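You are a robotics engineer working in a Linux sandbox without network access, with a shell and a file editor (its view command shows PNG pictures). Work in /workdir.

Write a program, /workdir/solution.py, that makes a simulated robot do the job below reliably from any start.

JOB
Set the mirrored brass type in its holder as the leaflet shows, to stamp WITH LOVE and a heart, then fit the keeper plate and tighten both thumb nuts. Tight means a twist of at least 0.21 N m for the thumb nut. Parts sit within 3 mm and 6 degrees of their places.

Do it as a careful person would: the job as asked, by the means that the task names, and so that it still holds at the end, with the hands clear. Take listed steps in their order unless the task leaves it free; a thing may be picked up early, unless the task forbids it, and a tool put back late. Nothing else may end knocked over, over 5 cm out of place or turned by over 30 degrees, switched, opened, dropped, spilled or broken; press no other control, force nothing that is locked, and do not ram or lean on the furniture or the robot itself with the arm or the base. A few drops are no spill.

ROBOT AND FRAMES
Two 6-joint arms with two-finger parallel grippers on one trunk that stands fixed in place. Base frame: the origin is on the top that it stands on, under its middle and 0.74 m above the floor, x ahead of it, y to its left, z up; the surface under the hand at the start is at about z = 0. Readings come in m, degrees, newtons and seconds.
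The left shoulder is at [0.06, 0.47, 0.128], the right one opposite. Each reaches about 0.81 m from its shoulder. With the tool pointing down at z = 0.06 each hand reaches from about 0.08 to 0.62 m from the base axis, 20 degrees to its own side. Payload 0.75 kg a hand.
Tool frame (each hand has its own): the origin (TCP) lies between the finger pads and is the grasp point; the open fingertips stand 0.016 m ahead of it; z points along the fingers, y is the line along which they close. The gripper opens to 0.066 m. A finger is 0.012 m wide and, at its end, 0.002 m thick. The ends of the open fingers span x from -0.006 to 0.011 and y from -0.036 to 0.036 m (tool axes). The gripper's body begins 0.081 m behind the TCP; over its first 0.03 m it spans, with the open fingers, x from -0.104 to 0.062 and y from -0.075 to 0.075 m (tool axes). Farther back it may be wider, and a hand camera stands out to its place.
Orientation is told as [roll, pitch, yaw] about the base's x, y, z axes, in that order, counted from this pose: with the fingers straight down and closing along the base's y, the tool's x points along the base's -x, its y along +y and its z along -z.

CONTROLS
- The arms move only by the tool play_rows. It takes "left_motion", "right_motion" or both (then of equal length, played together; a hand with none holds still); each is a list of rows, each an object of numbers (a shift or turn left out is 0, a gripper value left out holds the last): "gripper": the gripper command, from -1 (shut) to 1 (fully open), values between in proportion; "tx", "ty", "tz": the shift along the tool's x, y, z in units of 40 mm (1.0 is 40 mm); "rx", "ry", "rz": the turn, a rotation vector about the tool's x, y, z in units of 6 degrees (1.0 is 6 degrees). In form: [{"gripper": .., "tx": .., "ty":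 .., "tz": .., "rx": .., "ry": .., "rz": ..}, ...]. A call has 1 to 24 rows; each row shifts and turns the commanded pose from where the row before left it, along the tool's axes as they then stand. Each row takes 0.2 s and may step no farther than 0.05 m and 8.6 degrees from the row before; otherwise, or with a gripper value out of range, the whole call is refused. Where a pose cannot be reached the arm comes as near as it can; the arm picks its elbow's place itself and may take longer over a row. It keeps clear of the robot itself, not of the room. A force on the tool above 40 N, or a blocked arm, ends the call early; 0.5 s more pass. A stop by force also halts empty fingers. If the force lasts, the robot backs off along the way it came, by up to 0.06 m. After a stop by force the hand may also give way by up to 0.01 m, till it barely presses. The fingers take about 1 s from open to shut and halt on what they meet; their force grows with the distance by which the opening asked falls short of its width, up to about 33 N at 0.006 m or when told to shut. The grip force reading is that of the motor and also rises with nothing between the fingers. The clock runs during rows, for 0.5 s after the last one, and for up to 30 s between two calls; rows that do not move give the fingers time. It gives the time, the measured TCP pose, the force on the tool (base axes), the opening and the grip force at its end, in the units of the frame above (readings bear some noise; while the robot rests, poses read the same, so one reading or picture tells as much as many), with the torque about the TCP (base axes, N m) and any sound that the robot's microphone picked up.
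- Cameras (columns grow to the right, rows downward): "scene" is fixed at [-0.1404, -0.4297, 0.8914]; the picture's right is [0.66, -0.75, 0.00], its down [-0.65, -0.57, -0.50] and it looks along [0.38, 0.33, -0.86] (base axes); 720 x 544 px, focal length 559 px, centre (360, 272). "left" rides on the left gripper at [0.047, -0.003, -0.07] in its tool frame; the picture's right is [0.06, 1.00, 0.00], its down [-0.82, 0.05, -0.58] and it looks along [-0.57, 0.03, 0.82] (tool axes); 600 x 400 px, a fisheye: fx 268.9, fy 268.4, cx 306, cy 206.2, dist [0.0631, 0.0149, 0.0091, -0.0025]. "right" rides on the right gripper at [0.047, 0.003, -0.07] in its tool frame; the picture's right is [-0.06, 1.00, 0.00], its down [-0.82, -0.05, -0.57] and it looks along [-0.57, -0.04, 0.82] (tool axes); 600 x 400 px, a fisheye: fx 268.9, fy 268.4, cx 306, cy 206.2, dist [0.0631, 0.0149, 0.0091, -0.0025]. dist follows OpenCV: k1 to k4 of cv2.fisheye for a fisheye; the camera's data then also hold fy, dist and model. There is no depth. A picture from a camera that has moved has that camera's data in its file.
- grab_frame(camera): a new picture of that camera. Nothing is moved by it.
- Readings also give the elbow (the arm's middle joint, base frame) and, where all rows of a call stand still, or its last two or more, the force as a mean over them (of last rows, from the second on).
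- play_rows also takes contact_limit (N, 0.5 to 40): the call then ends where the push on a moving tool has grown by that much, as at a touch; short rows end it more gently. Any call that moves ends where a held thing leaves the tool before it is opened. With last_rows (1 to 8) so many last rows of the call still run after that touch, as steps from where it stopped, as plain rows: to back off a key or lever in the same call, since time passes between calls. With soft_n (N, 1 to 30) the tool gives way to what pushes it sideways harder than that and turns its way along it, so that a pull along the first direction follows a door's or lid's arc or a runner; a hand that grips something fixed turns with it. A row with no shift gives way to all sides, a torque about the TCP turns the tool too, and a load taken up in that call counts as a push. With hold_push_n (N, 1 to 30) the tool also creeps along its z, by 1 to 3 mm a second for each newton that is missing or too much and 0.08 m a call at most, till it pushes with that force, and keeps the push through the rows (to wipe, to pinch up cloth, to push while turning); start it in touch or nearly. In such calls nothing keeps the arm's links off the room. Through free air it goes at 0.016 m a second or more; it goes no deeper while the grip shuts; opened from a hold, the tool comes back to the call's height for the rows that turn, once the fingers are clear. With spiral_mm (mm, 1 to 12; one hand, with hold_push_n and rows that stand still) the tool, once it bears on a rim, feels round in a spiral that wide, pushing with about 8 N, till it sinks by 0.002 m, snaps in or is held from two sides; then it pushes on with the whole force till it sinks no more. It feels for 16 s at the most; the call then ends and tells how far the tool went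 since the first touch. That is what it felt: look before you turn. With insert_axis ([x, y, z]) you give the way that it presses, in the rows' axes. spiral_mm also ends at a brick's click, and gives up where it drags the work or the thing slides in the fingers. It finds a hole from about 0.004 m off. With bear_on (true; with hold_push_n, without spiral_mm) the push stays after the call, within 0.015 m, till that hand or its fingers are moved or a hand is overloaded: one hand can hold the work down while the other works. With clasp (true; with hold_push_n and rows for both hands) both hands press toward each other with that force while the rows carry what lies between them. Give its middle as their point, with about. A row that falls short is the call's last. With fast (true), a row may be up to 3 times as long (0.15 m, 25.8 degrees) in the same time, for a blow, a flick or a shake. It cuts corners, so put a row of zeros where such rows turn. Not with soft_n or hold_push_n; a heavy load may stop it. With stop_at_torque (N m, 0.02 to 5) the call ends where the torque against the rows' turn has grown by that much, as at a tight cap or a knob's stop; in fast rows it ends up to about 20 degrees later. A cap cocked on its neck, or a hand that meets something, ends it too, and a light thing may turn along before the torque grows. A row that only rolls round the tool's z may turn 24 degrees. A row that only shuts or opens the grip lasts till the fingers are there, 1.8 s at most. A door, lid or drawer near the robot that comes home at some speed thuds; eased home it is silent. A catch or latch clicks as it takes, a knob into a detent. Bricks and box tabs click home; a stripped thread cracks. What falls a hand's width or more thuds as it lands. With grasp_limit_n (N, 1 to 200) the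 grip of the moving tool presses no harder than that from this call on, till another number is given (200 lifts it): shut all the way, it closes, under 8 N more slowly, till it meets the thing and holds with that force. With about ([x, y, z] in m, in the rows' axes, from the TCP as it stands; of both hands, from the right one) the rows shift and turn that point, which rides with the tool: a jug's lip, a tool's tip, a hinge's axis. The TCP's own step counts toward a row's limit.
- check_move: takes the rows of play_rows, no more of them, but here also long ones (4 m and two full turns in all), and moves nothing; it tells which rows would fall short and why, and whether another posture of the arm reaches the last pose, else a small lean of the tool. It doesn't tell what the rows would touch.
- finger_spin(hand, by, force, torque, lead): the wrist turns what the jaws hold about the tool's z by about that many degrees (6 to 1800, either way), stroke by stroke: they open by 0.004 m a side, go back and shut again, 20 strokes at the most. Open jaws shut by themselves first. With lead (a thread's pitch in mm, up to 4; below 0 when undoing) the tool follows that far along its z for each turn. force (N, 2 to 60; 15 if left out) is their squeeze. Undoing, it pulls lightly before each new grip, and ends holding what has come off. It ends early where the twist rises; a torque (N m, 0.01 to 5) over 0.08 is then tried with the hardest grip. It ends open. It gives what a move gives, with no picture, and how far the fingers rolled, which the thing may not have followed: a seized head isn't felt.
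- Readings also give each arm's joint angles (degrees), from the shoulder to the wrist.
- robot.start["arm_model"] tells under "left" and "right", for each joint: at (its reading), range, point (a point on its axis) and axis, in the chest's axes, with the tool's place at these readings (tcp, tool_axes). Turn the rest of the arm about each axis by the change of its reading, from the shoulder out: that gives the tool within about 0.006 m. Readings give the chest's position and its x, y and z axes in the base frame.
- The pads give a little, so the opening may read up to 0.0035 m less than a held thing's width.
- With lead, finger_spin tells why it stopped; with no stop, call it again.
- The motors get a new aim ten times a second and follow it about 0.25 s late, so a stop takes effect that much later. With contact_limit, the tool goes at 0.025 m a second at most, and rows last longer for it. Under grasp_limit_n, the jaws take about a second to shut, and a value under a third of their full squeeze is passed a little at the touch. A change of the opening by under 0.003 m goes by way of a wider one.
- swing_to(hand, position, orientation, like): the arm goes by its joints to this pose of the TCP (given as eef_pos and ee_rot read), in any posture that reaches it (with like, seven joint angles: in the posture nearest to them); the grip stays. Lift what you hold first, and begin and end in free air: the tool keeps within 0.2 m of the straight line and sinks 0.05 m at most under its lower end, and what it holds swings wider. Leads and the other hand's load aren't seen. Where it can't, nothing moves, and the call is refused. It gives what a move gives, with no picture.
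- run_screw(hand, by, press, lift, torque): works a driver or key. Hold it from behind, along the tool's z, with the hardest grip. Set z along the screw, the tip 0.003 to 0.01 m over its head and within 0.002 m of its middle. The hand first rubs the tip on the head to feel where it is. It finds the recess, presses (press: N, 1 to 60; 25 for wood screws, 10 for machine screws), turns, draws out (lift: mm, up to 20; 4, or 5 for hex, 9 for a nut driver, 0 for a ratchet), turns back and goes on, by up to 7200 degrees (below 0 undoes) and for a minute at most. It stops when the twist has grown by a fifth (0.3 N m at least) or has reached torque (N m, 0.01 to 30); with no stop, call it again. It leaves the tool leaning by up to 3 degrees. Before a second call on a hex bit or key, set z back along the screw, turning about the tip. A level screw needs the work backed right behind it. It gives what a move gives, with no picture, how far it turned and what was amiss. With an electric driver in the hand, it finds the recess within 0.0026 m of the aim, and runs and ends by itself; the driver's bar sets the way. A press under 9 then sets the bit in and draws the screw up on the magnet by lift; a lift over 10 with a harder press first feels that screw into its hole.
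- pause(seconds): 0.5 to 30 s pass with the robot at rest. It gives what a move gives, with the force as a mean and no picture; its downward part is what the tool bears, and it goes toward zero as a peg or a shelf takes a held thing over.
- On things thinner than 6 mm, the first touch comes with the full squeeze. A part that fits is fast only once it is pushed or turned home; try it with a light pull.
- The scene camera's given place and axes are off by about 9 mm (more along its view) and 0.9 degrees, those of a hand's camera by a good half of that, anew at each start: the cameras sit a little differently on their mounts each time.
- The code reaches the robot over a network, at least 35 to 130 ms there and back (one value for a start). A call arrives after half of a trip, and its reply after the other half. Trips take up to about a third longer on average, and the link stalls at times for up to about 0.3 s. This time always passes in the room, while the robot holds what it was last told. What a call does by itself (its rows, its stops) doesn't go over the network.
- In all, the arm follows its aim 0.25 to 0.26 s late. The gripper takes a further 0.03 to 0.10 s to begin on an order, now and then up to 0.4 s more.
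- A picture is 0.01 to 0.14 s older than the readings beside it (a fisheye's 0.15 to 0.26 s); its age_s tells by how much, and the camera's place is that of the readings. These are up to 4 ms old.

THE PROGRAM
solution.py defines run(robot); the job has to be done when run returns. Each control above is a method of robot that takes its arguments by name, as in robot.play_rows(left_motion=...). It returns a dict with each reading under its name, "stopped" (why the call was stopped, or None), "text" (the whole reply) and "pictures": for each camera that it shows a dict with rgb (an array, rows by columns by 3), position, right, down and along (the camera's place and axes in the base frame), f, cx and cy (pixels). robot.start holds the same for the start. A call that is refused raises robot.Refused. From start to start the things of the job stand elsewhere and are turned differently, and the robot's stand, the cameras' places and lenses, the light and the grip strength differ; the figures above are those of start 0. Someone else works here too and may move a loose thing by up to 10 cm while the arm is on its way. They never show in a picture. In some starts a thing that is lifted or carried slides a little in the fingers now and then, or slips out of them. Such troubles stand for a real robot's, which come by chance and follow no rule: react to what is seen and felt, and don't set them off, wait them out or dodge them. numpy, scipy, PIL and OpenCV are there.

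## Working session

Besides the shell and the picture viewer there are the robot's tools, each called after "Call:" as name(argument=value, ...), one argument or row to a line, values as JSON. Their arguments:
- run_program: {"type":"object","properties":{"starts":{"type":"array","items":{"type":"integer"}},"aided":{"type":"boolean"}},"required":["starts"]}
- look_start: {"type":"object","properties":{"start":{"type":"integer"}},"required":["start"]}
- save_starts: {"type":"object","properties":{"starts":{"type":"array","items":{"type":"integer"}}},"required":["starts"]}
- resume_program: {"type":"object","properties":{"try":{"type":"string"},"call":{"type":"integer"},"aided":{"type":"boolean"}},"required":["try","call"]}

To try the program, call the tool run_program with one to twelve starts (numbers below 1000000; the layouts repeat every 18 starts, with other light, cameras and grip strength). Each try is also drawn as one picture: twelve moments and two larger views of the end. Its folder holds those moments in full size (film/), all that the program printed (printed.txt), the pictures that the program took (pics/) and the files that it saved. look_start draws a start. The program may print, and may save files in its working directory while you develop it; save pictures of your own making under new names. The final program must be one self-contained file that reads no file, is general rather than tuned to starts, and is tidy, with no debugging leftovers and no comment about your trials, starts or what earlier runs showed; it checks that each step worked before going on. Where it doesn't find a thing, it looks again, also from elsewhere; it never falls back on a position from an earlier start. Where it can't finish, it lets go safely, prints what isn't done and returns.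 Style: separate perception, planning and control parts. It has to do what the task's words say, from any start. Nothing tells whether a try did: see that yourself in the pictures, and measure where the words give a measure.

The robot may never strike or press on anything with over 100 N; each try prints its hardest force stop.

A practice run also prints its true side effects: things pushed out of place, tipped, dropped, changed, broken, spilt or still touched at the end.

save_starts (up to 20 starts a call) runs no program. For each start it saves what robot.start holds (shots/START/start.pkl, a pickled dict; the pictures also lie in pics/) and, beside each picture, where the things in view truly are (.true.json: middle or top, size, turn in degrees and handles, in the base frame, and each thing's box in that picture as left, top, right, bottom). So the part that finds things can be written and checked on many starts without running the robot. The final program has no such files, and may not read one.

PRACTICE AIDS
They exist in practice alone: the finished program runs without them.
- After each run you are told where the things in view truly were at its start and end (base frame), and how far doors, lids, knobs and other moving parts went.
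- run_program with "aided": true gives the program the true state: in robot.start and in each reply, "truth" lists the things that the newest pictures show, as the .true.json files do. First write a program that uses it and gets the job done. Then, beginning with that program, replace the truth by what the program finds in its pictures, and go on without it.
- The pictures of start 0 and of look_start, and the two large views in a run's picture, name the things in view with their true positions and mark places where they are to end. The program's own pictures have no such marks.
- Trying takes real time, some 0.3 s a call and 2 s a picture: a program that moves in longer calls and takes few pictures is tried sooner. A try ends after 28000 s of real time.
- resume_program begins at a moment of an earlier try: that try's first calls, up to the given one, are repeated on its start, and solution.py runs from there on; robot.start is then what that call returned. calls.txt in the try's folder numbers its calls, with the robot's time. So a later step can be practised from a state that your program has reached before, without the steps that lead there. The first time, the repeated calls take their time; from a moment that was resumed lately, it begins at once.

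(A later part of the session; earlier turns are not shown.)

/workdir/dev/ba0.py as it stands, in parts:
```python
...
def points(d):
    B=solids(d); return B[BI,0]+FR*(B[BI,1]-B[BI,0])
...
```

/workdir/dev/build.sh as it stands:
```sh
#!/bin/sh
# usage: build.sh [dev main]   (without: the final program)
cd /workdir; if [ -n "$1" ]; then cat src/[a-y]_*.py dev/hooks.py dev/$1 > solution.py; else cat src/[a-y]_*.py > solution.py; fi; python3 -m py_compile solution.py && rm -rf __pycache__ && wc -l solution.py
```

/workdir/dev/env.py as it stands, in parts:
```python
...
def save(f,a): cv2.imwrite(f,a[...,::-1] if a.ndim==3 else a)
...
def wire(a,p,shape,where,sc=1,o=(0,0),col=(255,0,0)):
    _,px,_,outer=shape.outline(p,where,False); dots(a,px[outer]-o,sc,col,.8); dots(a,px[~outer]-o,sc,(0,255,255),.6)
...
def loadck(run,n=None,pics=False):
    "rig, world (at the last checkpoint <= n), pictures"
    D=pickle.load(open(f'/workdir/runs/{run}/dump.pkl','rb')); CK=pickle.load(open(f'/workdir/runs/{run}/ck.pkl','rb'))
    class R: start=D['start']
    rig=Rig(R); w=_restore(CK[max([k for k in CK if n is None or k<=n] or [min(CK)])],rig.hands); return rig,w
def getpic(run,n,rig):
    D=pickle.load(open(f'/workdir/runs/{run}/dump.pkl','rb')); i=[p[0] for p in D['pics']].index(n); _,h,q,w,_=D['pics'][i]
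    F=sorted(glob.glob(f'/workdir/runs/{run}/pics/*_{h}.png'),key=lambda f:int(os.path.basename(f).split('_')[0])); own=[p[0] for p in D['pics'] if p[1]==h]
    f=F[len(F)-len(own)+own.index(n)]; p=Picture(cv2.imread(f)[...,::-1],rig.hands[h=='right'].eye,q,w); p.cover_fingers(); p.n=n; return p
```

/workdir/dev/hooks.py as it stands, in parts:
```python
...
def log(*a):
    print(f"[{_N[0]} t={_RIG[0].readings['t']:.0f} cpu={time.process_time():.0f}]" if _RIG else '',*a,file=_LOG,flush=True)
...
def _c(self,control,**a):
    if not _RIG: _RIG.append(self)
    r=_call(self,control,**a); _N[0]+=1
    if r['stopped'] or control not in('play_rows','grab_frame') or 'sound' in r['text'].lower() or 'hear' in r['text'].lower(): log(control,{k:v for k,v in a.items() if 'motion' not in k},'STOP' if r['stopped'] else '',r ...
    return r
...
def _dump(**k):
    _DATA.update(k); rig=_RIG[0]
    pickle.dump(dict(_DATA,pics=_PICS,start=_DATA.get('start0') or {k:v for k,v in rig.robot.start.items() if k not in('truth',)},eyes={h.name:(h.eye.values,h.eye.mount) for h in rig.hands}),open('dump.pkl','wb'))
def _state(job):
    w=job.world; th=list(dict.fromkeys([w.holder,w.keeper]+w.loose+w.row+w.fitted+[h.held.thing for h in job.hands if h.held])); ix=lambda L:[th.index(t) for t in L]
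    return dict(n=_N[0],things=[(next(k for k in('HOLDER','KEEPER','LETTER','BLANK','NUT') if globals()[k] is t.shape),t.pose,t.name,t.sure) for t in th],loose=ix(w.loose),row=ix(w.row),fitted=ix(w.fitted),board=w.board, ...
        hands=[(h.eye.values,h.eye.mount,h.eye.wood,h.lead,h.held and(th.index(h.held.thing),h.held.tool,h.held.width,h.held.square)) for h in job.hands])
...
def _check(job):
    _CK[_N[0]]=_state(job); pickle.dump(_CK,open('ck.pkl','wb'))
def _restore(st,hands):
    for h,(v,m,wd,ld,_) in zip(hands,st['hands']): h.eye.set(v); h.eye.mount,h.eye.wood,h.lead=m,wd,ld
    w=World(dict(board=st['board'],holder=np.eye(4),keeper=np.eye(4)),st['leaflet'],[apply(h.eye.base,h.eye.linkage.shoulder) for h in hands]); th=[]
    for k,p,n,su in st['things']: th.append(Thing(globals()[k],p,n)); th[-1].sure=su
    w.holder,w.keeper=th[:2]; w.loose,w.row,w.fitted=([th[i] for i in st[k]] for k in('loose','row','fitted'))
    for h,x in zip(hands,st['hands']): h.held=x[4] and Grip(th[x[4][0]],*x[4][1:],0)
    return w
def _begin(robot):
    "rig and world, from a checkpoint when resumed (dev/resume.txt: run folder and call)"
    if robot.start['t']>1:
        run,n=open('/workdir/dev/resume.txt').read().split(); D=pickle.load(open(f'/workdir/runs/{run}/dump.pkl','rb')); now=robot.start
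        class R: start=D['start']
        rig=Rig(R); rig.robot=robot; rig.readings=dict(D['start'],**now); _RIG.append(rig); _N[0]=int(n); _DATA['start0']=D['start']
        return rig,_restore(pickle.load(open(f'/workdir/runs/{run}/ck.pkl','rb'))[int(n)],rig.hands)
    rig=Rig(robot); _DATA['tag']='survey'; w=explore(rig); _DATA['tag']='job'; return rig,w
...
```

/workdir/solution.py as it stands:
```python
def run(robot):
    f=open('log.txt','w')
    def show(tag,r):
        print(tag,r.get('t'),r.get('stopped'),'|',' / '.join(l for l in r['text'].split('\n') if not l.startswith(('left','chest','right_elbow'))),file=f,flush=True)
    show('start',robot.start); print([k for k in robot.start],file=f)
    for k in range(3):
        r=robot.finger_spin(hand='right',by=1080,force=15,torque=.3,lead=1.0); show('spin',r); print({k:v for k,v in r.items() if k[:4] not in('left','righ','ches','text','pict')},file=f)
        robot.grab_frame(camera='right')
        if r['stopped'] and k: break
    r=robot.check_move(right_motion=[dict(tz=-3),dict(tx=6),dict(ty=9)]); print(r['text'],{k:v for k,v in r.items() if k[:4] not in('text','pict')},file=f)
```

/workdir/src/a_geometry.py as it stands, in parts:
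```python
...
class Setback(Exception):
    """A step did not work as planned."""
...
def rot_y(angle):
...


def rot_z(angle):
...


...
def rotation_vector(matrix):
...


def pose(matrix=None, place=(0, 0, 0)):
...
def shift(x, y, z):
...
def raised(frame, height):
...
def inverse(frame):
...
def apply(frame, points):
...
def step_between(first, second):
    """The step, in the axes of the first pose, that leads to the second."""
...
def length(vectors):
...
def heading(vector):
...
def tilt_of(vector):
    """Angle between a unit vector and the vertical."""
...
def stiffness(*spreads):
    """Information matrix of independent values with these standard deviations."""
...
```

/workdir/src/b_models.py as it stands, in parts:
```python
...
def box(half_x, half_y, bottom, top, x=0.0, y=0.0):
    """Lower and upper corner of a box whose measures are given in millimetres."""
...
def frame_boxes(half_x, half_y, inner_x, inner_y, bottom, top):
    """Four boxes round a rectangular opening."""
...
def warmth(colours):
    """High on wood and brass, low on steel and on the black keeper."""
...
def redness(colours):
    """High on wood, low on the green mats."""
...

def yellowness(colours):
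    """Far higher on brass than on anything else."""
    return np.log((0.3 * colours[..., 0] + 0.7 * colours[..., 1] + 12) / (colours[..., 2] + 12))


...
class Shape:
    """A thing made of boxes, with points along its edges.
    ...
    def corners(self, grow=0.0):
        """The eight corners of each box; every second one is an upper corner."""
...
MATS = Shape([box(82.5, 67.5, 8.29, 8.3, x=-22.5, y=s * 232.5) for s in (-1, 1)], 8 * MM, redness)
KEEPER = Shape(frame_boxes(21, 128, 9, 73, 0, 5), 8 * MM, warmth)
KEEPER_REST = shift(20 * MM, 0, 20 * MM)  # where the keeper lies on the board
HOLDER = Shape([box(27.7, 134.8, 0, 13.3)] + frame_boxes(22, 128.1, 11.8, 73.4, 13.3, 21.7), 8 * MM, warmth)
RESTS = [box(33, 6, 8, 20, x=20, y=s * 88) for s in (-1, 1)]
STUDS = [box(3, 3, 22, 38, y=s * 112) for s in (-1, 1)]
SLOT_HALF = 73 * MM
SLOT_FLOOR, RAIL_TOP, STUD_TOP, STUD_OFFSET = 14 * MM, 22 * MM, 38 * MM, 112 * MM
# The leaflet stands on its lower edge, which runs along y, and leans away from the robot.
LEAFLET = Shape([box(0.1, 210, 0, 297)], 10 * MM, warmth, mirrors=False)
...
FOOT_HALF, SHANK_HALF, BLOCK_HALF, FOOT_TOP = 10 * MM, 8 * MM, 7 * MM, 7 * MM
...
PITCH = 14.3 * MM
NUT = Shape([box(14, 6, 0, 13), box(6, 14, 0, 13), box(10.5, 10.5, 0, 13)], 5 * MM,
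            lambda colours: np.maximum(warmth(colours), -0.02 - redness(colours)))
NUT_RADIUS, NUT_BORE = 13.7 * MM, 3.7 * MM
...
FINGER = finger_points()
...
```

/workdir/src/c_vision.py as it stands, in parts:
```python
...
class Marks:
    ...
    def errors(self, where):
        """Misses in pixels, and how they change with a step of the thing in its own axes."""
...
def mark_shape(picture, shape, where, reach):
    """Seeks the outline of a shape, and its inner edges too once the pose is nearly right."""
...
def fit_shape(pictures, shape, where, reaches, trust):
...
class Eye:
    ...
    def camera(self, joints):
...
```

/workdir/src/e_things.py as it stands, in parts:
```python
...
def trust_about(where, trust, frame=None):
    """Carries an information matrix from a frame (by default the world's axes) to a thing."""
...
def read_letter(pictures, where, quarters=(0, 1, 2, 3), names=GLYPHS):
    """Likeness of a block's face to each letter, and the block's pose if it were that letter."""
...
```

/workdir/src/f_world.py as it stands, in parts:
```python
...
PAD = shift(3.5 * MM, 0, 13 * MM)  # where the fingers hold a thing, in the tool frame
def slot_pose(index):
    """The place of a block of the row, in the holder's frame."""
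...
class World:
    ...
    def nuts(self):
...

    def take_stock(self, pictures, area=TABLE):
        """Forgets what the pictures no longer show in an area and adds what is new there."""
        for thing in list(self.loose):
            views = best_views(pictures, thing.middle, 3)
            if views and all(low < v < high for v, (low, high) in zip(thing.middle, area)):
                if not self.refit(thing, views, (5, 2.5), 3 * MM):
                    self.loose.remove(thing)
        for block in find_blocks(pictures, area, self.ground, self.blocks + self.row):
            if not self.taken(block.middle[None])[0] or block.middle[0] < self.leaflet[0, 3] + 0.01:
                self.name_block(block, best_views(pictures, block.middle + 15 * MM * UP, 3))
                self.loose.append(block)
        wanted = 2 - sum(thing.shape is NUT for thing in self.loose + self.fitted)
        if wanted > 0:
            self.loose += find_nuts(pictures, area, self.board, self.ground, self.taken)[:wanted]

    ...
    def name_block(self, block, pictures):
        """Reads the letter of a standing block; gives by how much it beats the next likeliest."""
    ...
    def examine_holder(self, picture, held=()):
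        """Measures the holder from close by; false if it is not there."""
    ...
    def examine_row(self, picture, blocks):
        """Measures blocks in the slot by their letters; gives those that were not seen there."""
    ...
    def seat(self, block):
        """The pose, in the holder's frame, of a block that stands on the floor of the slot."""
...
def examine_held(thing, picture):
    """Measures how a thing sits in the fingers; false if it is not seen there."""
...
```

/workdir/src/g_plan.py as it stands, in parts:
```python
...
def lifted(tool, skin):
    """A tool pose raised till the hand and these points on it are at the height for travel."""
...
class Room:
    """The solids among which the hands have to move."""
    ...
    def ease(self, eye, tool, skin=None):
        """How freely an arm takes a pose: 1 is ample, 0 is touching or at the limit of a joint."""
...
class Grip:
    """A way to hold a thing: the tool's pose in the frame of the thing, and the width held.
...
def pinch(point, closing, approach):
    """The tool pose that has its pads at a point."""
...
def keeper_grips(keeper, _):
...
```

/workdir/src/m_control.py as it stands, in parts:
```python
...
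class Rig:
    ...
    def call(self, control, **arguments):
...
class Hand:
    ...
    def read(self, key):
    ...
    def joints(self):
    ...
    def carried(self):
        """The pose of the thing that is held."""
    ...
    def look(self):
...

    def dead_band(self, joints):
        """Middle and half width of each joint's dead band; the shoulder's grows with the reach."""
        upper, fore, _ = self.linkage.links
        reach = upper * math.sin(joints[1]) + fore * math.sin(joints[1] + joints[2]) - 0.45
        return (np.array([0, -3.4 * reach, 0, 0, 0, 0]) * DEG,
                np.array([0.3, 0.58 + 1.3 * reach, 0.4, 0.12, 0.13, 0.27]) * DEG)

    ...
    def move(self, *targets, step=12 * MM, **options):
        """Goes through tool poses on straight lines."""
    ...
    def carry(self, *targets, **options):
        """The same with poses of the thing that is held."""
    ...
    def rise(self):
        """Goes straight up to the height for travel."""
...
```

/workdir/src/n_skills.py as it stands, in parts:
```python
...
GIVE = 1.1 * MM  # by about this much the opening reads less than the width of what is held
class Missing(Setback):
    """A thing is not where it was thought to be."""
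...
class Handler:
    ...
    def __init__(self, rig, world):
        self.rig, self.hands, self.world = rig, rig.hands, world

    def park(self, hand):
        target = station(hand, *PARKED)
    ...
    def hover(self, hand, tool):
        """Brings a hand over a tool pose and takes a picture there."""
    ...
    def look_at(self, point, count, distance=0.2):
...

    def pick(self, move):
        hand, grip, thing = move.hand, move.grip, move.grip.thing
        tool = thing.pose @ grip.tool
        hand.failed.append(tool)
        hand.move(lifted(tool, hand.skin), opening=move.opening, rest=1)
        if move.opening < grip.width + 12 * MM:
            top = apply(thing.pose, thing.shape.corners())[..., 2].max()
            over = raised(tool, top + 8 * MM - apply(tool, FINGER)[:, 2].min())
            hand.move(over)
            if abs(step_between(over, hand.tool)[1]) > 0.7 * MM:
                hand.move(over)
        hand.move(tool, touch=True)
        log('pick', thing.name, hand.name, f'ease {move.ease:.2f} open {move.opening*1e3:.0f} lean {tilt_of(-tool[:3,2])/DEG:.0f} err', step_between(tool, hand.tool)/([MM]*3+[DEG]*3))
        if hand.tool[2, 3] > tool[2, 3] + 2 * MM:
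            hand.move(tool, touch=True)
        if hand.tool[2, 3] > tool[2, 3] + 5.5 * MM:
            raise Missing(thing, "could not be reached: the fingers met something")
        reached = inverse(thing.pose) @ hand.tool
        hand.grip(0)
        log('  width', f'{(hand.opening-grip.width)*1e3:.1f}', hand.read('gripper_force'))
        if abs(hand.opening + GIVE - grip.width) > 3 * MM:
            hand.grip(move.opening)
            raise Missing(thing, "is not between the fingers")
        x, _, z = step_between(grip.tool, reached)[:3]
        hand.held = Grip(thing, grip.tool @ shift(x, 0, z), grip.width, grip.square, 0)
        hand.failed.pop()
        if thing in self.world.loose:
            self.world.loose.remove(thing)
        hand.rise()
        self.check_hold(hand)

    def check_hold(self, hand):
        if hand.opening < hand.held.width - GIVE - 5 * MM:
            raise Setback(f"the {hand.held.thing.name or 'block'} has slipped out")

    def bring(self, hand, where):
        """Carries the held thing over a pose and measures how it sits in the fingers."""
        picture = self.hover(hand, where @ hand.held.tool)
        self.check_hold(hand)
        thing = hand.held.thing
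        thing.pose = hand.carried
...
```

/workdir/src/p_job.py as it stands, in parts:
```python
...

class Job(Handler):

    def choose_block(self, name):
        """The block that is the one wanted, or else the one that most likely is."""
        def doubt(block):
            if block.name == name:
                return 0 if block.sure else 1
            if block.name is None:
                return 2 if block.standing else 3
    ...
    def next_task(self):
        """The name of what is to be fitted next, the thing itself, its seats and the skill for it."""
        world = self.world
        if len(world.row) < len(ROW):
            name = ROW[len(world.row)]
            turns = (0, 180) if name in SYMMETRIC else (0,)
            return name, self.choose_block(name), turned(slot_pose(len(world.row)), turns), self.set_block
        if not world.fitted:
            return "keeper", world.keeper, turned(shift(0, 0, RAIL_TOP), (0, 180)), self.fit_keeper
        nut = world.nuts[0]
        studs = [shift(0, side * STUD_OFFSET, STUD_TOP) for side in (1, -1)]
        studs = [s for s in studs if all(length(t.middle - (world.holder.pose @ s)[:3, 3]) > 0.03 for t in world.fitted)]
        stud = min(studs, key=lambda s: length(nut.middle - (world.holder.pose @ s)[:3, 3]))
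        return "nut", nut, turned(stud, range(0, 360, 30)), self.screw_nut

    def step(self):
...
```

View /tmp/a.png

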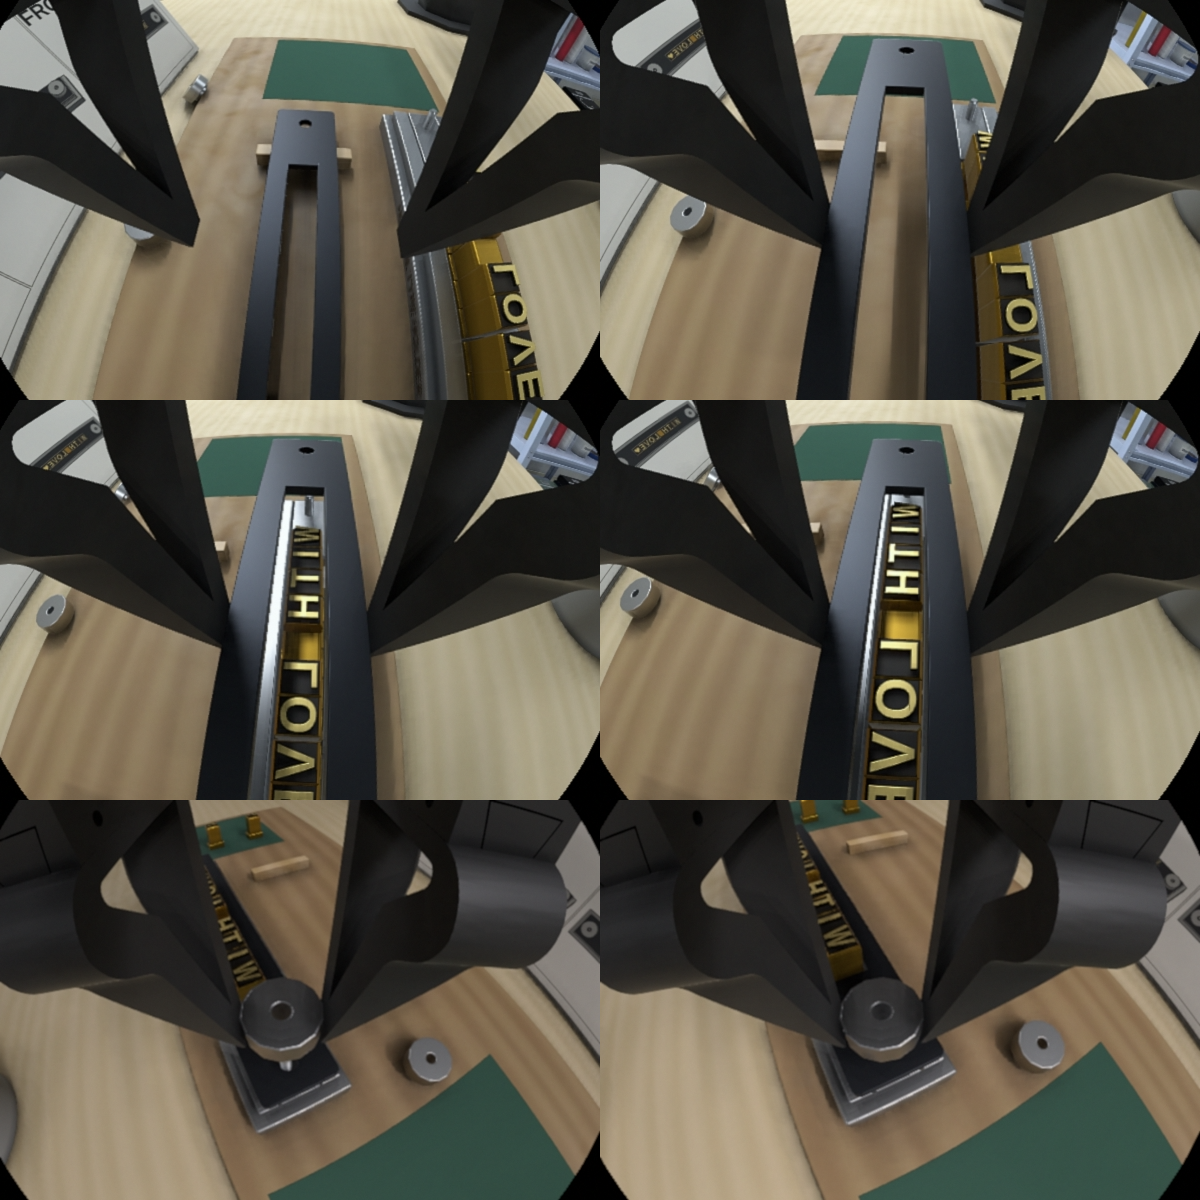

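```bash
cd /workdir; python3 - <<'E'
import re
def sub(f,a,b,n=1):
    s=open(f).read(); assert a in s,(f,a); open(f,'w').write(s.replace(a,b,n))
# models
sub('src/b_models.py','''def yellowness(colours):''','''def colourfulness(colours):
    """High on wood, brass and the mats, low on steel and on the black keeper."""
    return np.maximum(warmth(colours), -0.02 - redness(colours))


def yellowness(colours):''')
sub('src/b_models.py','''KEEPER = Shape(frame_boxes(21, 128, 9, 73, 0, 5), 8 * MM, warmth)
KEEPER_REST = shift(20 * MM, 0, 20 * MM)  # where the keeper lies on the board
''','''KEEPER = Shape(frame_boxes(21, 128, 9, 73, 0, 5), 6 * MM, colourfulness)
''')
sub('src/b_models.py','''SLOT_HALF = 73 * MM
SLOT_FLOOR, RAIL_TOP, STUD_TOP, STUD_OFFSET = 14 * MM, 22 * MM, 38 * MM, 112 * MM
''','''SLOT_HALF, WINDOW_HALF, STUD_OFFSET = 73 * MM, 9 * MM, 112 * MM
SLOT_FLOOR, RAIL_TOP, KEEPER_TOP, STUD_TOP = 14 * MM, 22 * MM, 27 * MM, 38 * MM
''')
sub('src/b_models.py','''box(10.5, 10.5, 0, 13)], 5 * MM,
            lambda colours: np.maximum(warmth(colours), -0.02 - redness(colours)))''','''box(10.5, 10.5, 0, 13)], 5 * MM, colourfulness)''')
sub('src/m_control.py','''    def dead_band(self''','''    def spin(self, angle, torque, pitch):
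        """Turns what lies between the fingers clockwise; gives the angle turned and why it stopped."""
        reply = self.rig.call("finger_spin", hand=self.name, by=angle / DEG, torque=torque, lead=pitch / MM)
        self.lead = np.zeros(6)
        return reply["fingers rolled"] * DEG, reply["stopped"]

    def dead_band(self''')
s=open('src/n_skills.py').read()
s=s[:s.index('    def pick(self, move):')]+'''    def pick(self, move):
        hand, grip, thing = move.hand, move.grip, move.grip.thing
        tool = thing.pose @ grip.tool
        hand.failed.append(tool)
        hand.move(lifted(tool, hand.skin), opening=move.opening, rest=1)
        if move.opening < grip.width + 12 * MM:
            top = apply(thing.pose, thing.shape.corners())[..., 2].max()
            over = raised(tool, top + 8 * MM - apply(tool, FINGER)[:, 2].min())
            hand.move(over)
            if abs(step_between(over, hand.tool)[1]) > 0.7 * MM:
                hand.move(over)
        hand.move(tool, touch=True)
        log('pick', thing.name, hand.name, f'ease {move.ease:.2f} open {move.opening*1e3:.0f} lean {tilt_of(-tool[:3,2])/DEG:.0f} err', step_between(tool, hand.tool)/([MM]*3+[DEG]*3))
        if hand.tool[2, 3] > tool[2, 3] + 2 * MM:
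            hand.move(tool, touch=True)
        if hand.tool[2, 3] > tool[2, 3] + 5.5 * MM:
            raise Missing(thing, "could not be reached")
        reached = inverse(thing.pose) @ hand.tool
        hand.grip(0)
        log('  width', f'{(hand.opening-grip.width)*1e3:.1f}', hand.read('gripper_force'))
        if abs(hand.opening + GIVE - grip.width) > 3 * MM:
            hand.grip(move.opening)
            raise Missing(thing, "is not between the fingers")
        x, _, z = step_between(grip.tool, reached)[:3]
        hand.held = Grip(thing, grip.tool @ shift(x, 0, z), grip.width, grip.square, 0)
        hand.failed.pop()
        self.origin = thing.pose
        self.world.forget(thing)
        hand.rise()
        self.check_hold(hand)

    def check_hold(self, hand):
        thing = hand.held.thing
        thing.pose = hand.carried
        if hand.opening < hand.held.width - GIVE - 5 * MM:
            hand.held = None
            raise Missing(thing, "has slipped out")

    def bring(self, hand, where):
        """Carries the held thing over a pose and measures how it sits in the fingers."""
        picture = self.hover(hand, where @ hand.held.tool)
        self.check_hold(hand)
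        thing = hand.held.thing
        seen = examine_held(thing, picture)
        log('  held', seen, step_between(hand.held.tool, inverse(thing.pose) @ hand.tool)/([MM]*3+[DEG]*3))
        hand.held.tool = inverse(thing.pose) @ hand.tool
        return picture

    def let_go(self, hand, where):
        """Opens the fingers on a thing that has come to rest at a pose, and goes up."""
        grip = hand.held
        hand.grip(grip.width + RELEASE)
        hand.held, grip.thing.pose, grip.thing.views = None, where, []
        hand.rise()

    def put_down(self, hand, where):
        thing = hand.held.thing
        self.bring(hand, where)
        hand.carry(raised(where, 20 * MM), raised(where, 4 * MM))
        hand.carry(raised(where, -1 * MM), step=3 * MM, touch=True)
        if hand.carried[2, 3] > where[2, 3] + 1.5 * MM:
            hand.carry(raised(where, -2 * MM), step=3 * MM, touch=True)
        log('put', thing.name, where[:3, 3]/MM, step_between(where, hand.carried)/([MM]*3+[DEG]*3))
        if hand.carried[2, 3] > where[2, 3] + 7 * MM:
            hand.failed.append(where @ hand.held.tool)
            raise Setback(f"something is in the way of the {thing.name or 'block'}")
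        if thing is not self.world.keeper:
            self.world.loose.append(thing)
        self.let_go(hand, where)


def slanted(seat, side, edge, height, angle):
    """The keeper tipped about one long edge of its window, which is so many millimetres aside and up."""
    return (shift(side * edge * MM, 0, RAIL_TOP + height * MM) @ pose(rot_y(side * angle * DEG))
            @ shift(-side * WINDOW_HALF, 0, -RAIL_TOP) @ seat)


class Fitter(Handler):
    """Fits things to the holder. Seats are poses in its frame; offsets from them are in millimetres."""

    # The keeper dips one edge of its window beside the row, lines the blocks up with it and levels out.
    COMB = (12.5, 32, 28), (12.5, 20, 28), (7, 19.5, 28), (7, 19.3, 14), (7.3, 19, 0)
    THREAD = 1 * MM
    TIGHT = 0.3  # N m; the twist is read only roughly, so that more than the 0.21 N m wanted is asked

    def offset(self, hand, seat):
        return ((inverse(self.world.holder.pose) @ hand.carried)[:3, 3] - seat[:3, 3]) / MM

    def steer(self, hand, seat, *offsets, **options):
        """Carries the held thing through offsets from its seat; gives the offset that it reaches."""
        hand.carry(*(self.world.holder.pose @ shift(*np.array(offset) * MM) @ seat for offset in offsets), **options)
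        log('   steer', np.array(offsets[-1]), self.offset(hand, seat), step_between(self.world.holder.pose @ seat, hand.carried)[3:] / DEG, hand.read('contact_force')[2])
        return self.offset(hand, seat)

    def line_up(self, hand, seat, offset, within):
        for _ in range(4):
            if (np.abs(self.steer(hand, seat, offset, step=6 * MM) - offset) < within).all():
                return

    def thread_on(self, hand, seat, spots, above, below):
        """Lowers the held thing at one spot after another till it goes down; gives that spot or None."""
        for spot in spots:
            if self.steer(hand, seat, (*spot, above), (*spot, below), step=3 * MM, touch=True)[2] < below + 3:
                return spot
        return None

    def present(self, hand, seat):
        """Carries the held thing over a seat, and measures both it and the holder."""
        picture = self.bring(hand, self.world.holder.pose @ seat)
        if not self.world.examine_holder(picture, [hand.held.thing]):
            raise Missing(self.world.holder, "is not where it was")
        return picture

    def set_block(self, hand, seat):
        world, block = self.world, hand.held.thing
        picture = self.present(hand, shift(0, 3 * MM, 0) @ seat)
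        name, lead = block.name, world.name_block(copy.copy(block), [picture])
        log('  in hand', lead, sorted([(round(v[0], 2), k) for k, v in read_letter([picture], block.pose).items()])[-2:])
        world.examine_row(picture, world.row[-1:])
        taken = world.seat(world.row[-1])[1, 3] + BLOCK_HALF if world.row else -SLOT_HALF
        least, most = (np.array([taken + BLOCK_HALF, SLOT_HALF - BLOCK_HALF]) - seat[1, 3]) / MM
        aside = min(least + 3, most - 1.5)
        self.line_up(hand, seat, (0, least + 4, 40), (1.8, 1.8, 3))
        self.steer(hand, seat, (0, least + 4, 22), (0, aside, 12), step=8 * MM)
        spots = [(x, aside + y) for x, y in ((0, 0), (0, 0), (1, 0), (-1, 0), (0, -1), (2, -1), (-2, -1), (0, -2))]
        if self.thread_on(hand, seat, spots, 11.5, 2.3) is None:
            raise Setback(f"the {block.name} does not go into the slot")
        aim = np.array([0, 0.2])
        for within in 0.5, 0.6, 0.8, 1.0, 1.3:
            miss = self.steer(hand, seat, (*aim, 3.5), (*aim, -1), step=2 * MM, touch=True)[:2] - (0, 0.2)
            if (np.abs(miss) < (2 * within, within)).all():
                break
            aim = aim - 0.4 * miss
        world.row.append(block)
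        self.let_go(hand, world.holder.pose @ shift(*miss * MM, 0) @ seat)
        picture = hand.look()
        world.examine_holder(picture)
        unseen = world.examine_row(picture, world.row)
        log('  row', [b.name for b in unseen], *[f"{b.name}:{(world.seat(b)[:2,3]-slot_pose(i)[:2,3])*1e3}{(heading(world.seat(b)[:3,0])/DEG+90)%180-90:.0f}" for i, b in enumerate(world.row)])
        if block in unseen:
            raise Missing(block, "does not stand in the slot")

    def fit_keeper(self, hand, seat):
        world = self.world
        along = (world.seat(world.row[0])[1, 3] + world.seat(world.row[-1])[1, 3]) / 2 / MM
        room = Room(world, [world.keeper])
        side = max((1, -1), key=lambda side: room.ease(
            hand.eye, world.holder.pose @ slanted(seat, side, *self.COMB[1]) @ hand.held.tool))
        for attempt, nudge in enumerate((0, 0, 1.2, -1.2, 0, 2.2, -2.2)):
            before = hand.held.tool
            self.present(hand, shift(50 * MM, 0, 0) @ seat)
            # An end of the keeper that was held up by the row has to go farther out.
            tipped = rotation_vector(seat @ before @ inverse(seat @ hand.held.tool))[0]
            log('  keeper', attempt, side, along, tipped / DEG)
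            along += 1.3 * np.sign(tipped) if attempt and abs(tipped) > 1.2 * DEG else 0
            stages = [shift(0, (along + nudge) * MM, 0) @ slanted(seat, side, *stage) for stage in self.COMB]
            hand.carry(world.holder.pose @ raised(stages[0], 8 * MM))
            self.line_up(hand, stages[0], (0, 0, 0), (1.5, 1.2, 2))
            hand.look()
            hand.carry(*(world.holder.pose @ stage for stage in stages[1:]), step=3 * MM, touch=True)
            log('  combed', self.offset(hand, seat), hand.read('contact_force')[2])
            hand.look()
            spots = [(x, y + (along + nudge) / 2) for x, y in ((0, 0), (1, 0), (-1, 0), (0, 1.2), (0, -1.2))]
            spot = self.thread_on(hand, seat, spots, 19, 11) if self.offset(hand, seat)[2] < 21.3 else None
            if spot and self.thread_on(hand, seat, [spot] * 2, 8, 1):
                world.fitted.append(world.keeper)
                self.let_go(hand, world.holder.pose @ seat)
                hand.look()
                return
        raise Setback("the keeper does not go over the row and the studs")

    def start_nut(self, hand, seat):
        """Puts the held nut on a stud and gives it its first turn."""
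        world, nut = self.world, hand.held.thing
        self.present(hand, seat)
        self.line_up(hand, seat, (0, 0, 4), (1, 1, 2))
        spots = [(0, 0), (0, 0)] + [(r * math.cos(a), r * math.sin(a)) for r in (1.2, 2.4) for a in np.arange(5) * 144 * DEG]
        if self.thread_on(hand, seat, spots, 2.5, -5) is None:
            raise Setback("the nut does not go onto the stud")
        hand.look()
        hand.held, nut.pose = None, world.holder.pose @ shift(0, 0, KEEPER_TOP - STUD_TOP) @ seat
        world.fitted.append(nut)
        hand.spin(360 * DEG, self.TIGHT, self.THREAD)
        self.tighten(hand, nut)

    def tighten(self, hand, nut):
        tool = nut.pose @ pinch(10 * MM * UP, np.array([0.0, 1.0, 0.0]), -UP) @ shift(PAD[0, 3], 0, 0)
        for _ in range(7):
            log('  spun', step_between(tool, hand.tool) / ([MM]*3+[DEG]*3), hand.opening, hand.joints[5] / DEG)
            tool = tool @ pose(rot_z(step_between(tool, hand.tool)[5]))
            hand.move(raised(tool, 12 * MM), opening=2 * NUT_RADIUS + 12 * MM, rest=1)
            hand.move(tool, step=4 * MM, rest=1)
            log('  again', step_between(tool, hand.tool) / ([MM]*3+[DEG]*3))
            hand.look()
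            _, stopped = hand.spin(540 * DEG, self.TIGHT, self.THREAD)
            if stopped:
                break
        log('  spun', step_between(tool, hand.tool) / ([MM]*3+[DEG]*3), hand.opening, hand.joints[5] / DEG)
        hand.rise()
        hand.look()
        nut.sure = True
'''
s=s.replace('''        self.rig, self.hands, self.world = rig, rig.hands, world
''','''        self.rig, self.hands, self.world = rig, rig.hands, world
        self.origin = None  # the pose from which the last thing was taken
''')
open('src/n_skills.py','w').write(s)
sub('src/f_world.py','''    def take_stock(self''','''    def forget(self, thing):
        for things in self.loose, self.row:
            if thing in things:
                things.remove(thing)

    def take_stock(self''')
sub('src/p_job.py','class Job(Handler)','class Job(Fitter)')
sub('src/p_job.py','self.screw_nut','self.start_nut')
sub('src/p_job.py','nut = world.nuts[0]','nut = max(world.nuts, key=lambda nut: nut.sure and nut.standing)')
sub('dev/hooks.py',"    w.holder,w.keeper=th[:2];","    w.holder,w.keeper=th[:2]; w.anchor=st.get('anchor',w.holder.pose);")
sub('dev/hooks.py',"board=w.board,leaflet=w.leaflet,","board=w.board,leaflet=w.leaflet,anchor=w.anchor,")
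sub('dev/hooks.py',"_DATA['start0']=D['start']\n","_DATA['start0']=D['start']; rig.call('pause',seconds=.5)\n")
sub('dev/hooks.py',"('left_','right_','chest','t:','left joints','right joints')","('left_','right_','chest','t:')")
E
cat > dev/m_b.py <<'E'
def run(robot):
    try:
        rig,world=_begin(robot); job=Job(rig,world)
        pics=job.look_at(world.holder.middle,2,0.16)
        for p in pics:
            world.examine_holder(p); un=world.examine_row(p,world.row)
            log('  row', [b.name for b in un], *[f"{b.name}:{(world.seat(b)[:2,3]-slot_pose(i)[:2,3])*1e3}" for i, b in enumerate(world.row)])
        for i in range(6):
            _check(job); _dump()
            if len(world.fitted)==2: break
            job.step()
        for h in rig.hands: job.park(h)
    except Exception: log(traceback.format_exc()); print('EXC')
    _dump()
E
echo "014_start8 235" > dev/resume.txt; dev/build.sh m_b.py
```

```text
2178 solution.py
```

Call:
resume_program(
  try="014_start8",
  call=235,
)

```text
start 8: the program ran to its end; ended at 371 s after 13 calls; force stops 0; side effects: type keeper is still touched; picture: runs/016_start8/film.png
truly, at the start (base frame, m): steel type holder middle [0.252, 0.06, 0.027], turned -90.0 degrees; letter w type block middle [0.419, 0.278, 0.025], turned 28.0 degrees; letter i type block middle [0.419, -0.246, 0.025], turned 57.0 degrees; letter t type block middle [0.284, -0.134, 0.025], turned -26.0 degrees; letter h type block middle [0.25, -0.228, 0.025], turned 98.0 degrees; blank type block middle [0.144, 0.14, 0.013], turned 158.0 degrees; letter l type block middle [0.396, 0.081, 0.025], turned -132.0 degrees; letter o type block middle [0.432, 0.093, 0.025], turned -162.0 degrees; letter v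 type block middle [0.345, -0.248, 0.025], turned 144.0 degrees; letter e type block middle [0.151, 0.023, 0.017], turned 32.0 degrees; heart type block middle [0.377, 0.288, 0.025], turned -98.0 degrees; black keeper plate middle [0.34, 0.06, 0.023], turned -90.0 degrees; thumb nut middle [0.431, 0.03, 0.015], turned -44.0 degrees; thumb nut middle [0.445, -0.116, 0.012], turned -63.0 degrees; letter n type block middle [0.295, 0.26, 0.025], turned -90.0 degrees; letter s type block middle [0.35, 0.26, 0.025], turned -90.0 degrees
truly, at the end (base frame, m): steel type holder middle [0.252, 0.06, 0.027], turned -90.0 degrees; letter w type block middle [0.253, -0.005, 0.039], turned -90.0 degrees; letter i type block middle [0.253, 0.009, 0.039], turned 90.0 degrees; letter t type block middle [0.253, 0.024, 0.039], turned -90.0 degrees; letter h type block middle [0.253, 0.038, 0.039], turned 90.0 degrees; blank type block middle [0.253, 0.052, 0.035], turned 90.0 degrees; letter l type block middle [0.253, 0.066, 0.039], turned -90.0 degrees; letter o type block middle [0.253, 0.08, 0.039], turned 90.0 degrees; letter v type block middle [0.253, 0.094, 0.039], turned -89.0 degrees; letter e type block middle [0.253, 0.109, 0.039], turned -89.0 degrees; heart type block middle [0.253, 0.124, 0.039], turned -89.0 degrees; black keeper plate middle [0.304, 0.059, 0.076], turned -90.0 degrees; thumb nut middle [0.431, 0.03, 0.015], turned -44.0 degrees; thumb nut middle [0.445, -0.116, 0.012], turned -62.0 degrees; type board middle [0.32, 0.06, 0.01], turned -90.0 degrees; letter n type block middle [0.295, 0.26, 0.025], turned -90.0 degrees
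EXC
```

```bash
cd /workdir; cat runs/016_start8/log.txt | cut -c1-330
```

```text
[236 t=352 cpu=1] pause {'seconds': 0.5}  None | 
[240 t=359 cpu=1]   holder [ 0.16  0.09  0.01  0.03 -0.03 -0.08] 0.93
[240 t=359 cpu=2]   row [] W:[ 0.53 -0.36] I:[ 0.31 -0.42] T:[ 0.11 -0.14] H:[ 0.17 -0.5 ] blank:[ 0.91 -0.27] L:[ 0.29 -1.1 ] O:[ 0.09 -1.4 ] V:[-0.08 -1.51] E:[ 0.04 -0.87] heart:[-0. -1.]
[240 t=359 cpu=2]   holder [ 0.72 -0.64  0.15 -0.06 -0.01 -0.24] 0.51
[240 t=359 cpu=2]   row ['W', 'heart'] W:[ 0.53 -0.36] I:[-0.87 -0.45] T:[-0.82 -0.26] H:[-0.98 -0.57] blank:[ 0.91 -0.27] L:[-1.08 -1.14] O:[-1.29 -1.42] V:[-1.57 -1.64] E:[-1.4  -0.91] heart:[-0. -1.]
[242 t=363 cpu=2] approach keeper keeper False True [ 0.17  0.12  0.13  0.01  0.   -0.03]
[244 t=366 cpu=2] pick keeper left ease 1.00 open 58 lean 0 err [-0.88  0.86 -0.35 -0.19 -0.14  0.01]
[245 t=367 cpu=2]   width -0.6 32.9
[248 t=371 cpu=2]   held True [ 0.58 -0.77  1.91 -2.92 -0.12  0.02]
[248 t=371 cpu=2]   holder [ 0.35 -0.34  0.15 -0.04 -0.    0.02] 0.11
[248 t=371 cpu=2] Traceback (most recent call last):
  File "solution.py", line 2175, in run
    job.step()
    ~~~~~~~~^^
  File "solution.py", line 2100, in step
    fit(move.hand, inverse(world.holder.pose) @ where)
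    ~~~^^^^^^^^^^^^^^^^^^^^^^^^^^^^^^^^^^^^^^^^^^^^^^^
  File "solution.py", line 1984, in fit_keeper
    self.present(hand, shift(50 * MM, 0, 0) @ seat)
    ~~~~~~~~~~~~^^^^^^^^^^^^^^^^^^^^^^^^^^^^^^^^^^^
  File "solution.py", line 1944, in present
    raise Missing(self.world.holder, "is not where it was")
<run_path>.Missing: the holder is not where it was
```

```bash
cd /workdir; cat > /tmp/k2.py <<'E'
exec(open('/workdir/dev/env.py').read())
run='016_start8'; rig,w=loadck(run,241)
p=getpic(run,248,rig); q=getpic(run,242,rig)
k0,sh=fit_shape([q],KEEPER,w.keeper.pose,(8,4,2),HOLDER_TRUST); print(sh,step_between(w.keeper.pose,k0)/([MM]*3+[DEG]*3))
tool=p.camera@inverse(p.eye.mount)
g=min(keeper_grips(w.keeper,None),key=lambda g:length(step_between(tool,w.keeper.pose@g.tool)[3:]))
nom=tool@inverse(g.tool@shift(-.88*MM,0,-.35*MM))
for nm,tr in (('loose',IN_FINGERS),('roll',stiffness(3*MM,.5*MM,2*MM,.2*DEG,7*DEG,2*DEG)),('roll+z',stiffness(3*MM,.5*MM,.1*MM,.2*DEG,7*DEG,2*DEG))):
    k,sh=fit_shape([p],KEEPER,nom,(7,3,2),trust_about(nom,tr,tool@PAD)); print(nm,sh,step_between(nom,k)/([MM]*3+[DEG]*3))
    if nm=='roll':
        for m in mark_shape(p,KEEPER,k,3):
            e=m.errors(k)[0]
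            for x in sorted(set(np.round(m.points[:,0]*1e3))):
              for z in 0,5:
                i=(np.round(m.points[:,0]*1e3)==x)&(np.round(m.points[:,2]*1e3)==z)
                if i.any(): print(m.weight,x,z,np.round(m.points[i,1]*1e3)[::3].astype(int),e[i][::3])
        a=cv2.resize(p.rgb,None,fx=2,fy=2,interpolation=cv2.INTER_CUBIC); wire(a,p,KEEPER,k,2); wire(a,p,HOLDER,w.holder.pose,2,col=(0,255,0)); save('/tmp/a.png',a[::-1,::-1])
E
python3 /tmp/k2.py
```

```text
0.8660714285714286 [ 0.17  0.12  0.13  0.01  0.00 -0.03]
loose 0.6764705882352942 [ 0.11 -0.58  1.88  0.10  2.75  0.01]
roll 0.6078431372549019 [ 0.05 -1.22  1.67  0.05  0.02  0.00]
1.0 -21.0 5 [-125 -107  -89  -71   24   42] [ 0.03 -0.02 -0.02 -0.15 -0.07 -0.40]
1.0 -18.0 5 [-128] [-0.92]
1.0 -12.0 5 [-128] [-0.54]
1.0 -6.0 5 [-128] [-1.81]
1.0 0.0 5 [-128] [-1.61]
1.0 6.0 5 [-128] [-1.38]
1.0 12.0 5 [-128] [-2.17]
1.0 18.0 5 [-128] [-1.93]
1.0 21.0 5 [-125 -107  -89  -71  -54  -36  -18   18   36] [-0.03  0.10  0.14  0.19 -0.74 -0.75  0.40  0.19 -0.06]
0.5 -9.0 5 [-71 -54 -36 -18   0  18  36] [-0.12 -0.91 -1.10 -0.13  0.39 -0.94 -1.04]
0.5 -6.0 5 [-73] [ 0.08]
0.5 0.0 5 [-73] [ 0.33]
0.5 6.0 5 [-73] [ 0.02]
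0.5 9.0 5 [-71 -54 -36 -18   0  18  42] [ 0.06  1.47 -1.22 -1.22  1.72  2.09  2.38]
roll+z 0.5825242718446602 [ 0.59 -1.72 -0.00 -1.01 -0.02 -0.36]
```

View /tmp/a.png

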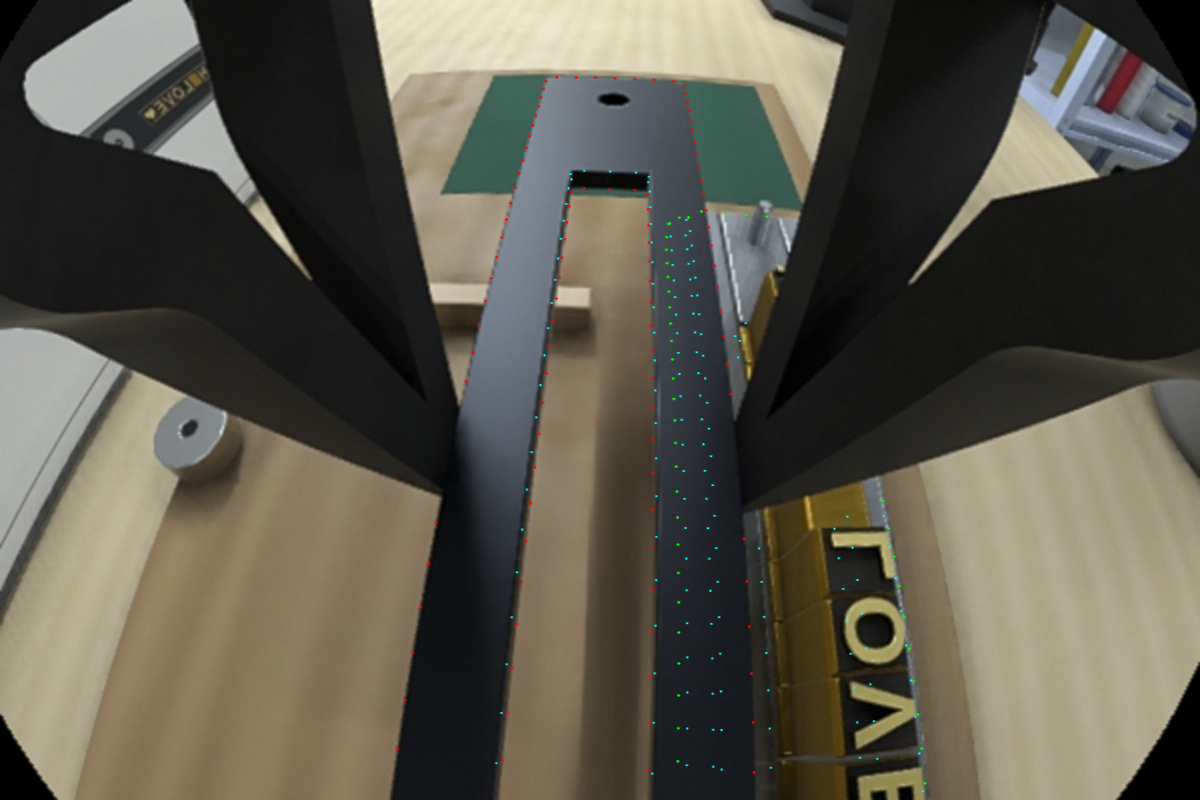

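```bash
cd /workdir; python3 - <<'E'
def sub(f,a,b,n=1):
    s=open(f).read(); assert a in s,(f,a); open(f,'w').write(s.replace(a,b,n))
sub('src/b_models.py','6 * MM, colourfulness)\nHOLDER','6 * MM, colourfulness, mirrors=False)\nHOLDER')
sub('src/n_skills.py','''            self.present(hand, shift(50 * MM, 0, 0) @ seat)
''','''            self.bring(hand, world.holder.pose @ shift(55 * MM, 0, 0) @ seat)
            picture = self.hover(hand, world.holder.pose @ seat @ hand.held.tool)
            unseen = world.examine_row(picture, world.row)
            log('  row', [b.name for b in unseen], *[f"{b.name}:{(world.seat(b)[:2,3]-slot_pose(i)[:2,3])*1e3}" for i, b in enumerate(world.row)])
            if len(unseen) > 6:
                raise Missing(world.holder, "is not where it was")
''')
sub('dev/m_b.py','''        pics=job.look_at(world.holder.middle,2,0.16)
''','''        pics=[job.hover(rig.hands[0],world.holder.pose@shift(0,.025,.14)@pose(rot_z(-90*DEG)@TOOL_DOWN))]
''')
E
sed -i "s/if nm=='roll':/if 0:/" /tmp/k2.py; python3 /tmp/k2.py; dev/build.sh m_b.py
```

```text
0.8679245283018868 [ 0.13  0.16  0.31  0.04  0.02  0.00]
loose 0.6408450704225352 [ 0.09  2.14  2.04  0.13  2.59  0.04]
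roll 0.5985915492957746 [ 0.03  1.84  1.86  0.14  0.02  0.02]
roll+z 0.5850340136054422 [ 0.53 -1.74  0.02 -1.00 -0.02 -0.32]
2183 solution.py
```

Call:
resume_program(
  try="014_start8",
  call=235,
)

```text
start 8: the program ran to its end; ended at 668 s after 68 calls; force stops 0; side effects: none; picture: runs/017_start8/film.png
truly, at the start (base frame, m): steel type holder middle [0.252, 0.06, 0.027], turned -90.0 degrees; letter w type block middle [0.419, 0.278, 0.025], turned 28.0 degrees; letter i type block middle [0.419, -0.246, 0.025], turned 57.0 degrees; letter t type block middle [0.284, -0.134, 0.025], turned -26.0 degrees; letter h type block middle [0.25, -0.228, 0.025], turned 98.0 degrees; blank type block middle [0.144, 0.14, 0.013], turned 158.0 degrees; letter l type block middle [0.396, 0.081, 0.025], turned -132.0 degrees; letter o type block middle [0.432, 0.093, 0.025], turned -162.0 degrees; letter v type block middle [0.345, -0.248, 0.025], turned 144.0 degrees; letter e type block middle [0.151, 0.023, 0.017], turned 32.0 degrees; heart type block middle [0.377, 0.288, 0.025], turned -98.0 degrees; black keeper plate middle [0.34, 0.06, 0.023], turned -90.0 degrees; thumb nut middle [0.431, 0.03, 0.015], turned -44.0 degrees; thumb nut middle [0.445, -0.116, 0.012], turned -63.0 degrees; letter n type block middle [0.295, 0.26, 0.025], turned -90.0 degrees; letter s type block middle [0.35, 0.26, 0.025], turned -90.0 degrees
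truly, at the end (base frame, m): steel type holder middle [0.252, 0.06, 0.027], turned -90.0 degrees; letter w type block middle [0.251, -0.002, 0.039], turned -90.0 degrees; letter i type block middle [0.252, 0.012, 0.039], turned 90.0 degrees; letter t type block middle [0.252, 0.026, 0.039], turned -90.0 degrees; letter h type block middle [0.252, 0.04, 0.039], turned 90.0 degrees; blank type block middle [0.252, 0.054, 0.035], turned 90.0 degrees; letter l type block middle [0.252, 0.068, 0.039], turned -90.0 degrees; letter o type block middle [0.252, 0.082, 0.039], turned 90.0 degrees; letter v type block middle [0.252, 0.096, 0.039], turned -90.0 degrees; letter e type block middle [0.252, 0.11, 0.039], turned -90.0 degrees; heart type block middle [0.252, 0.124, 0.039], turned -90.0 degrees; black keeper plate middle [0.252, 0.062, 0.032], turned -90.0 degrees; thumb nut middle [0.252, -0.052, 0.041], turned -76.0 degrees; thumb nut middle [0.446, -0.116, 0.012], turned -62.0 degrees; letter n type block middle [0.295, 0.26, 0.025], turned -90.0 degrees; letter s type block middle [0.35, 0.26, 0.025], turned -90.0 degrees
```

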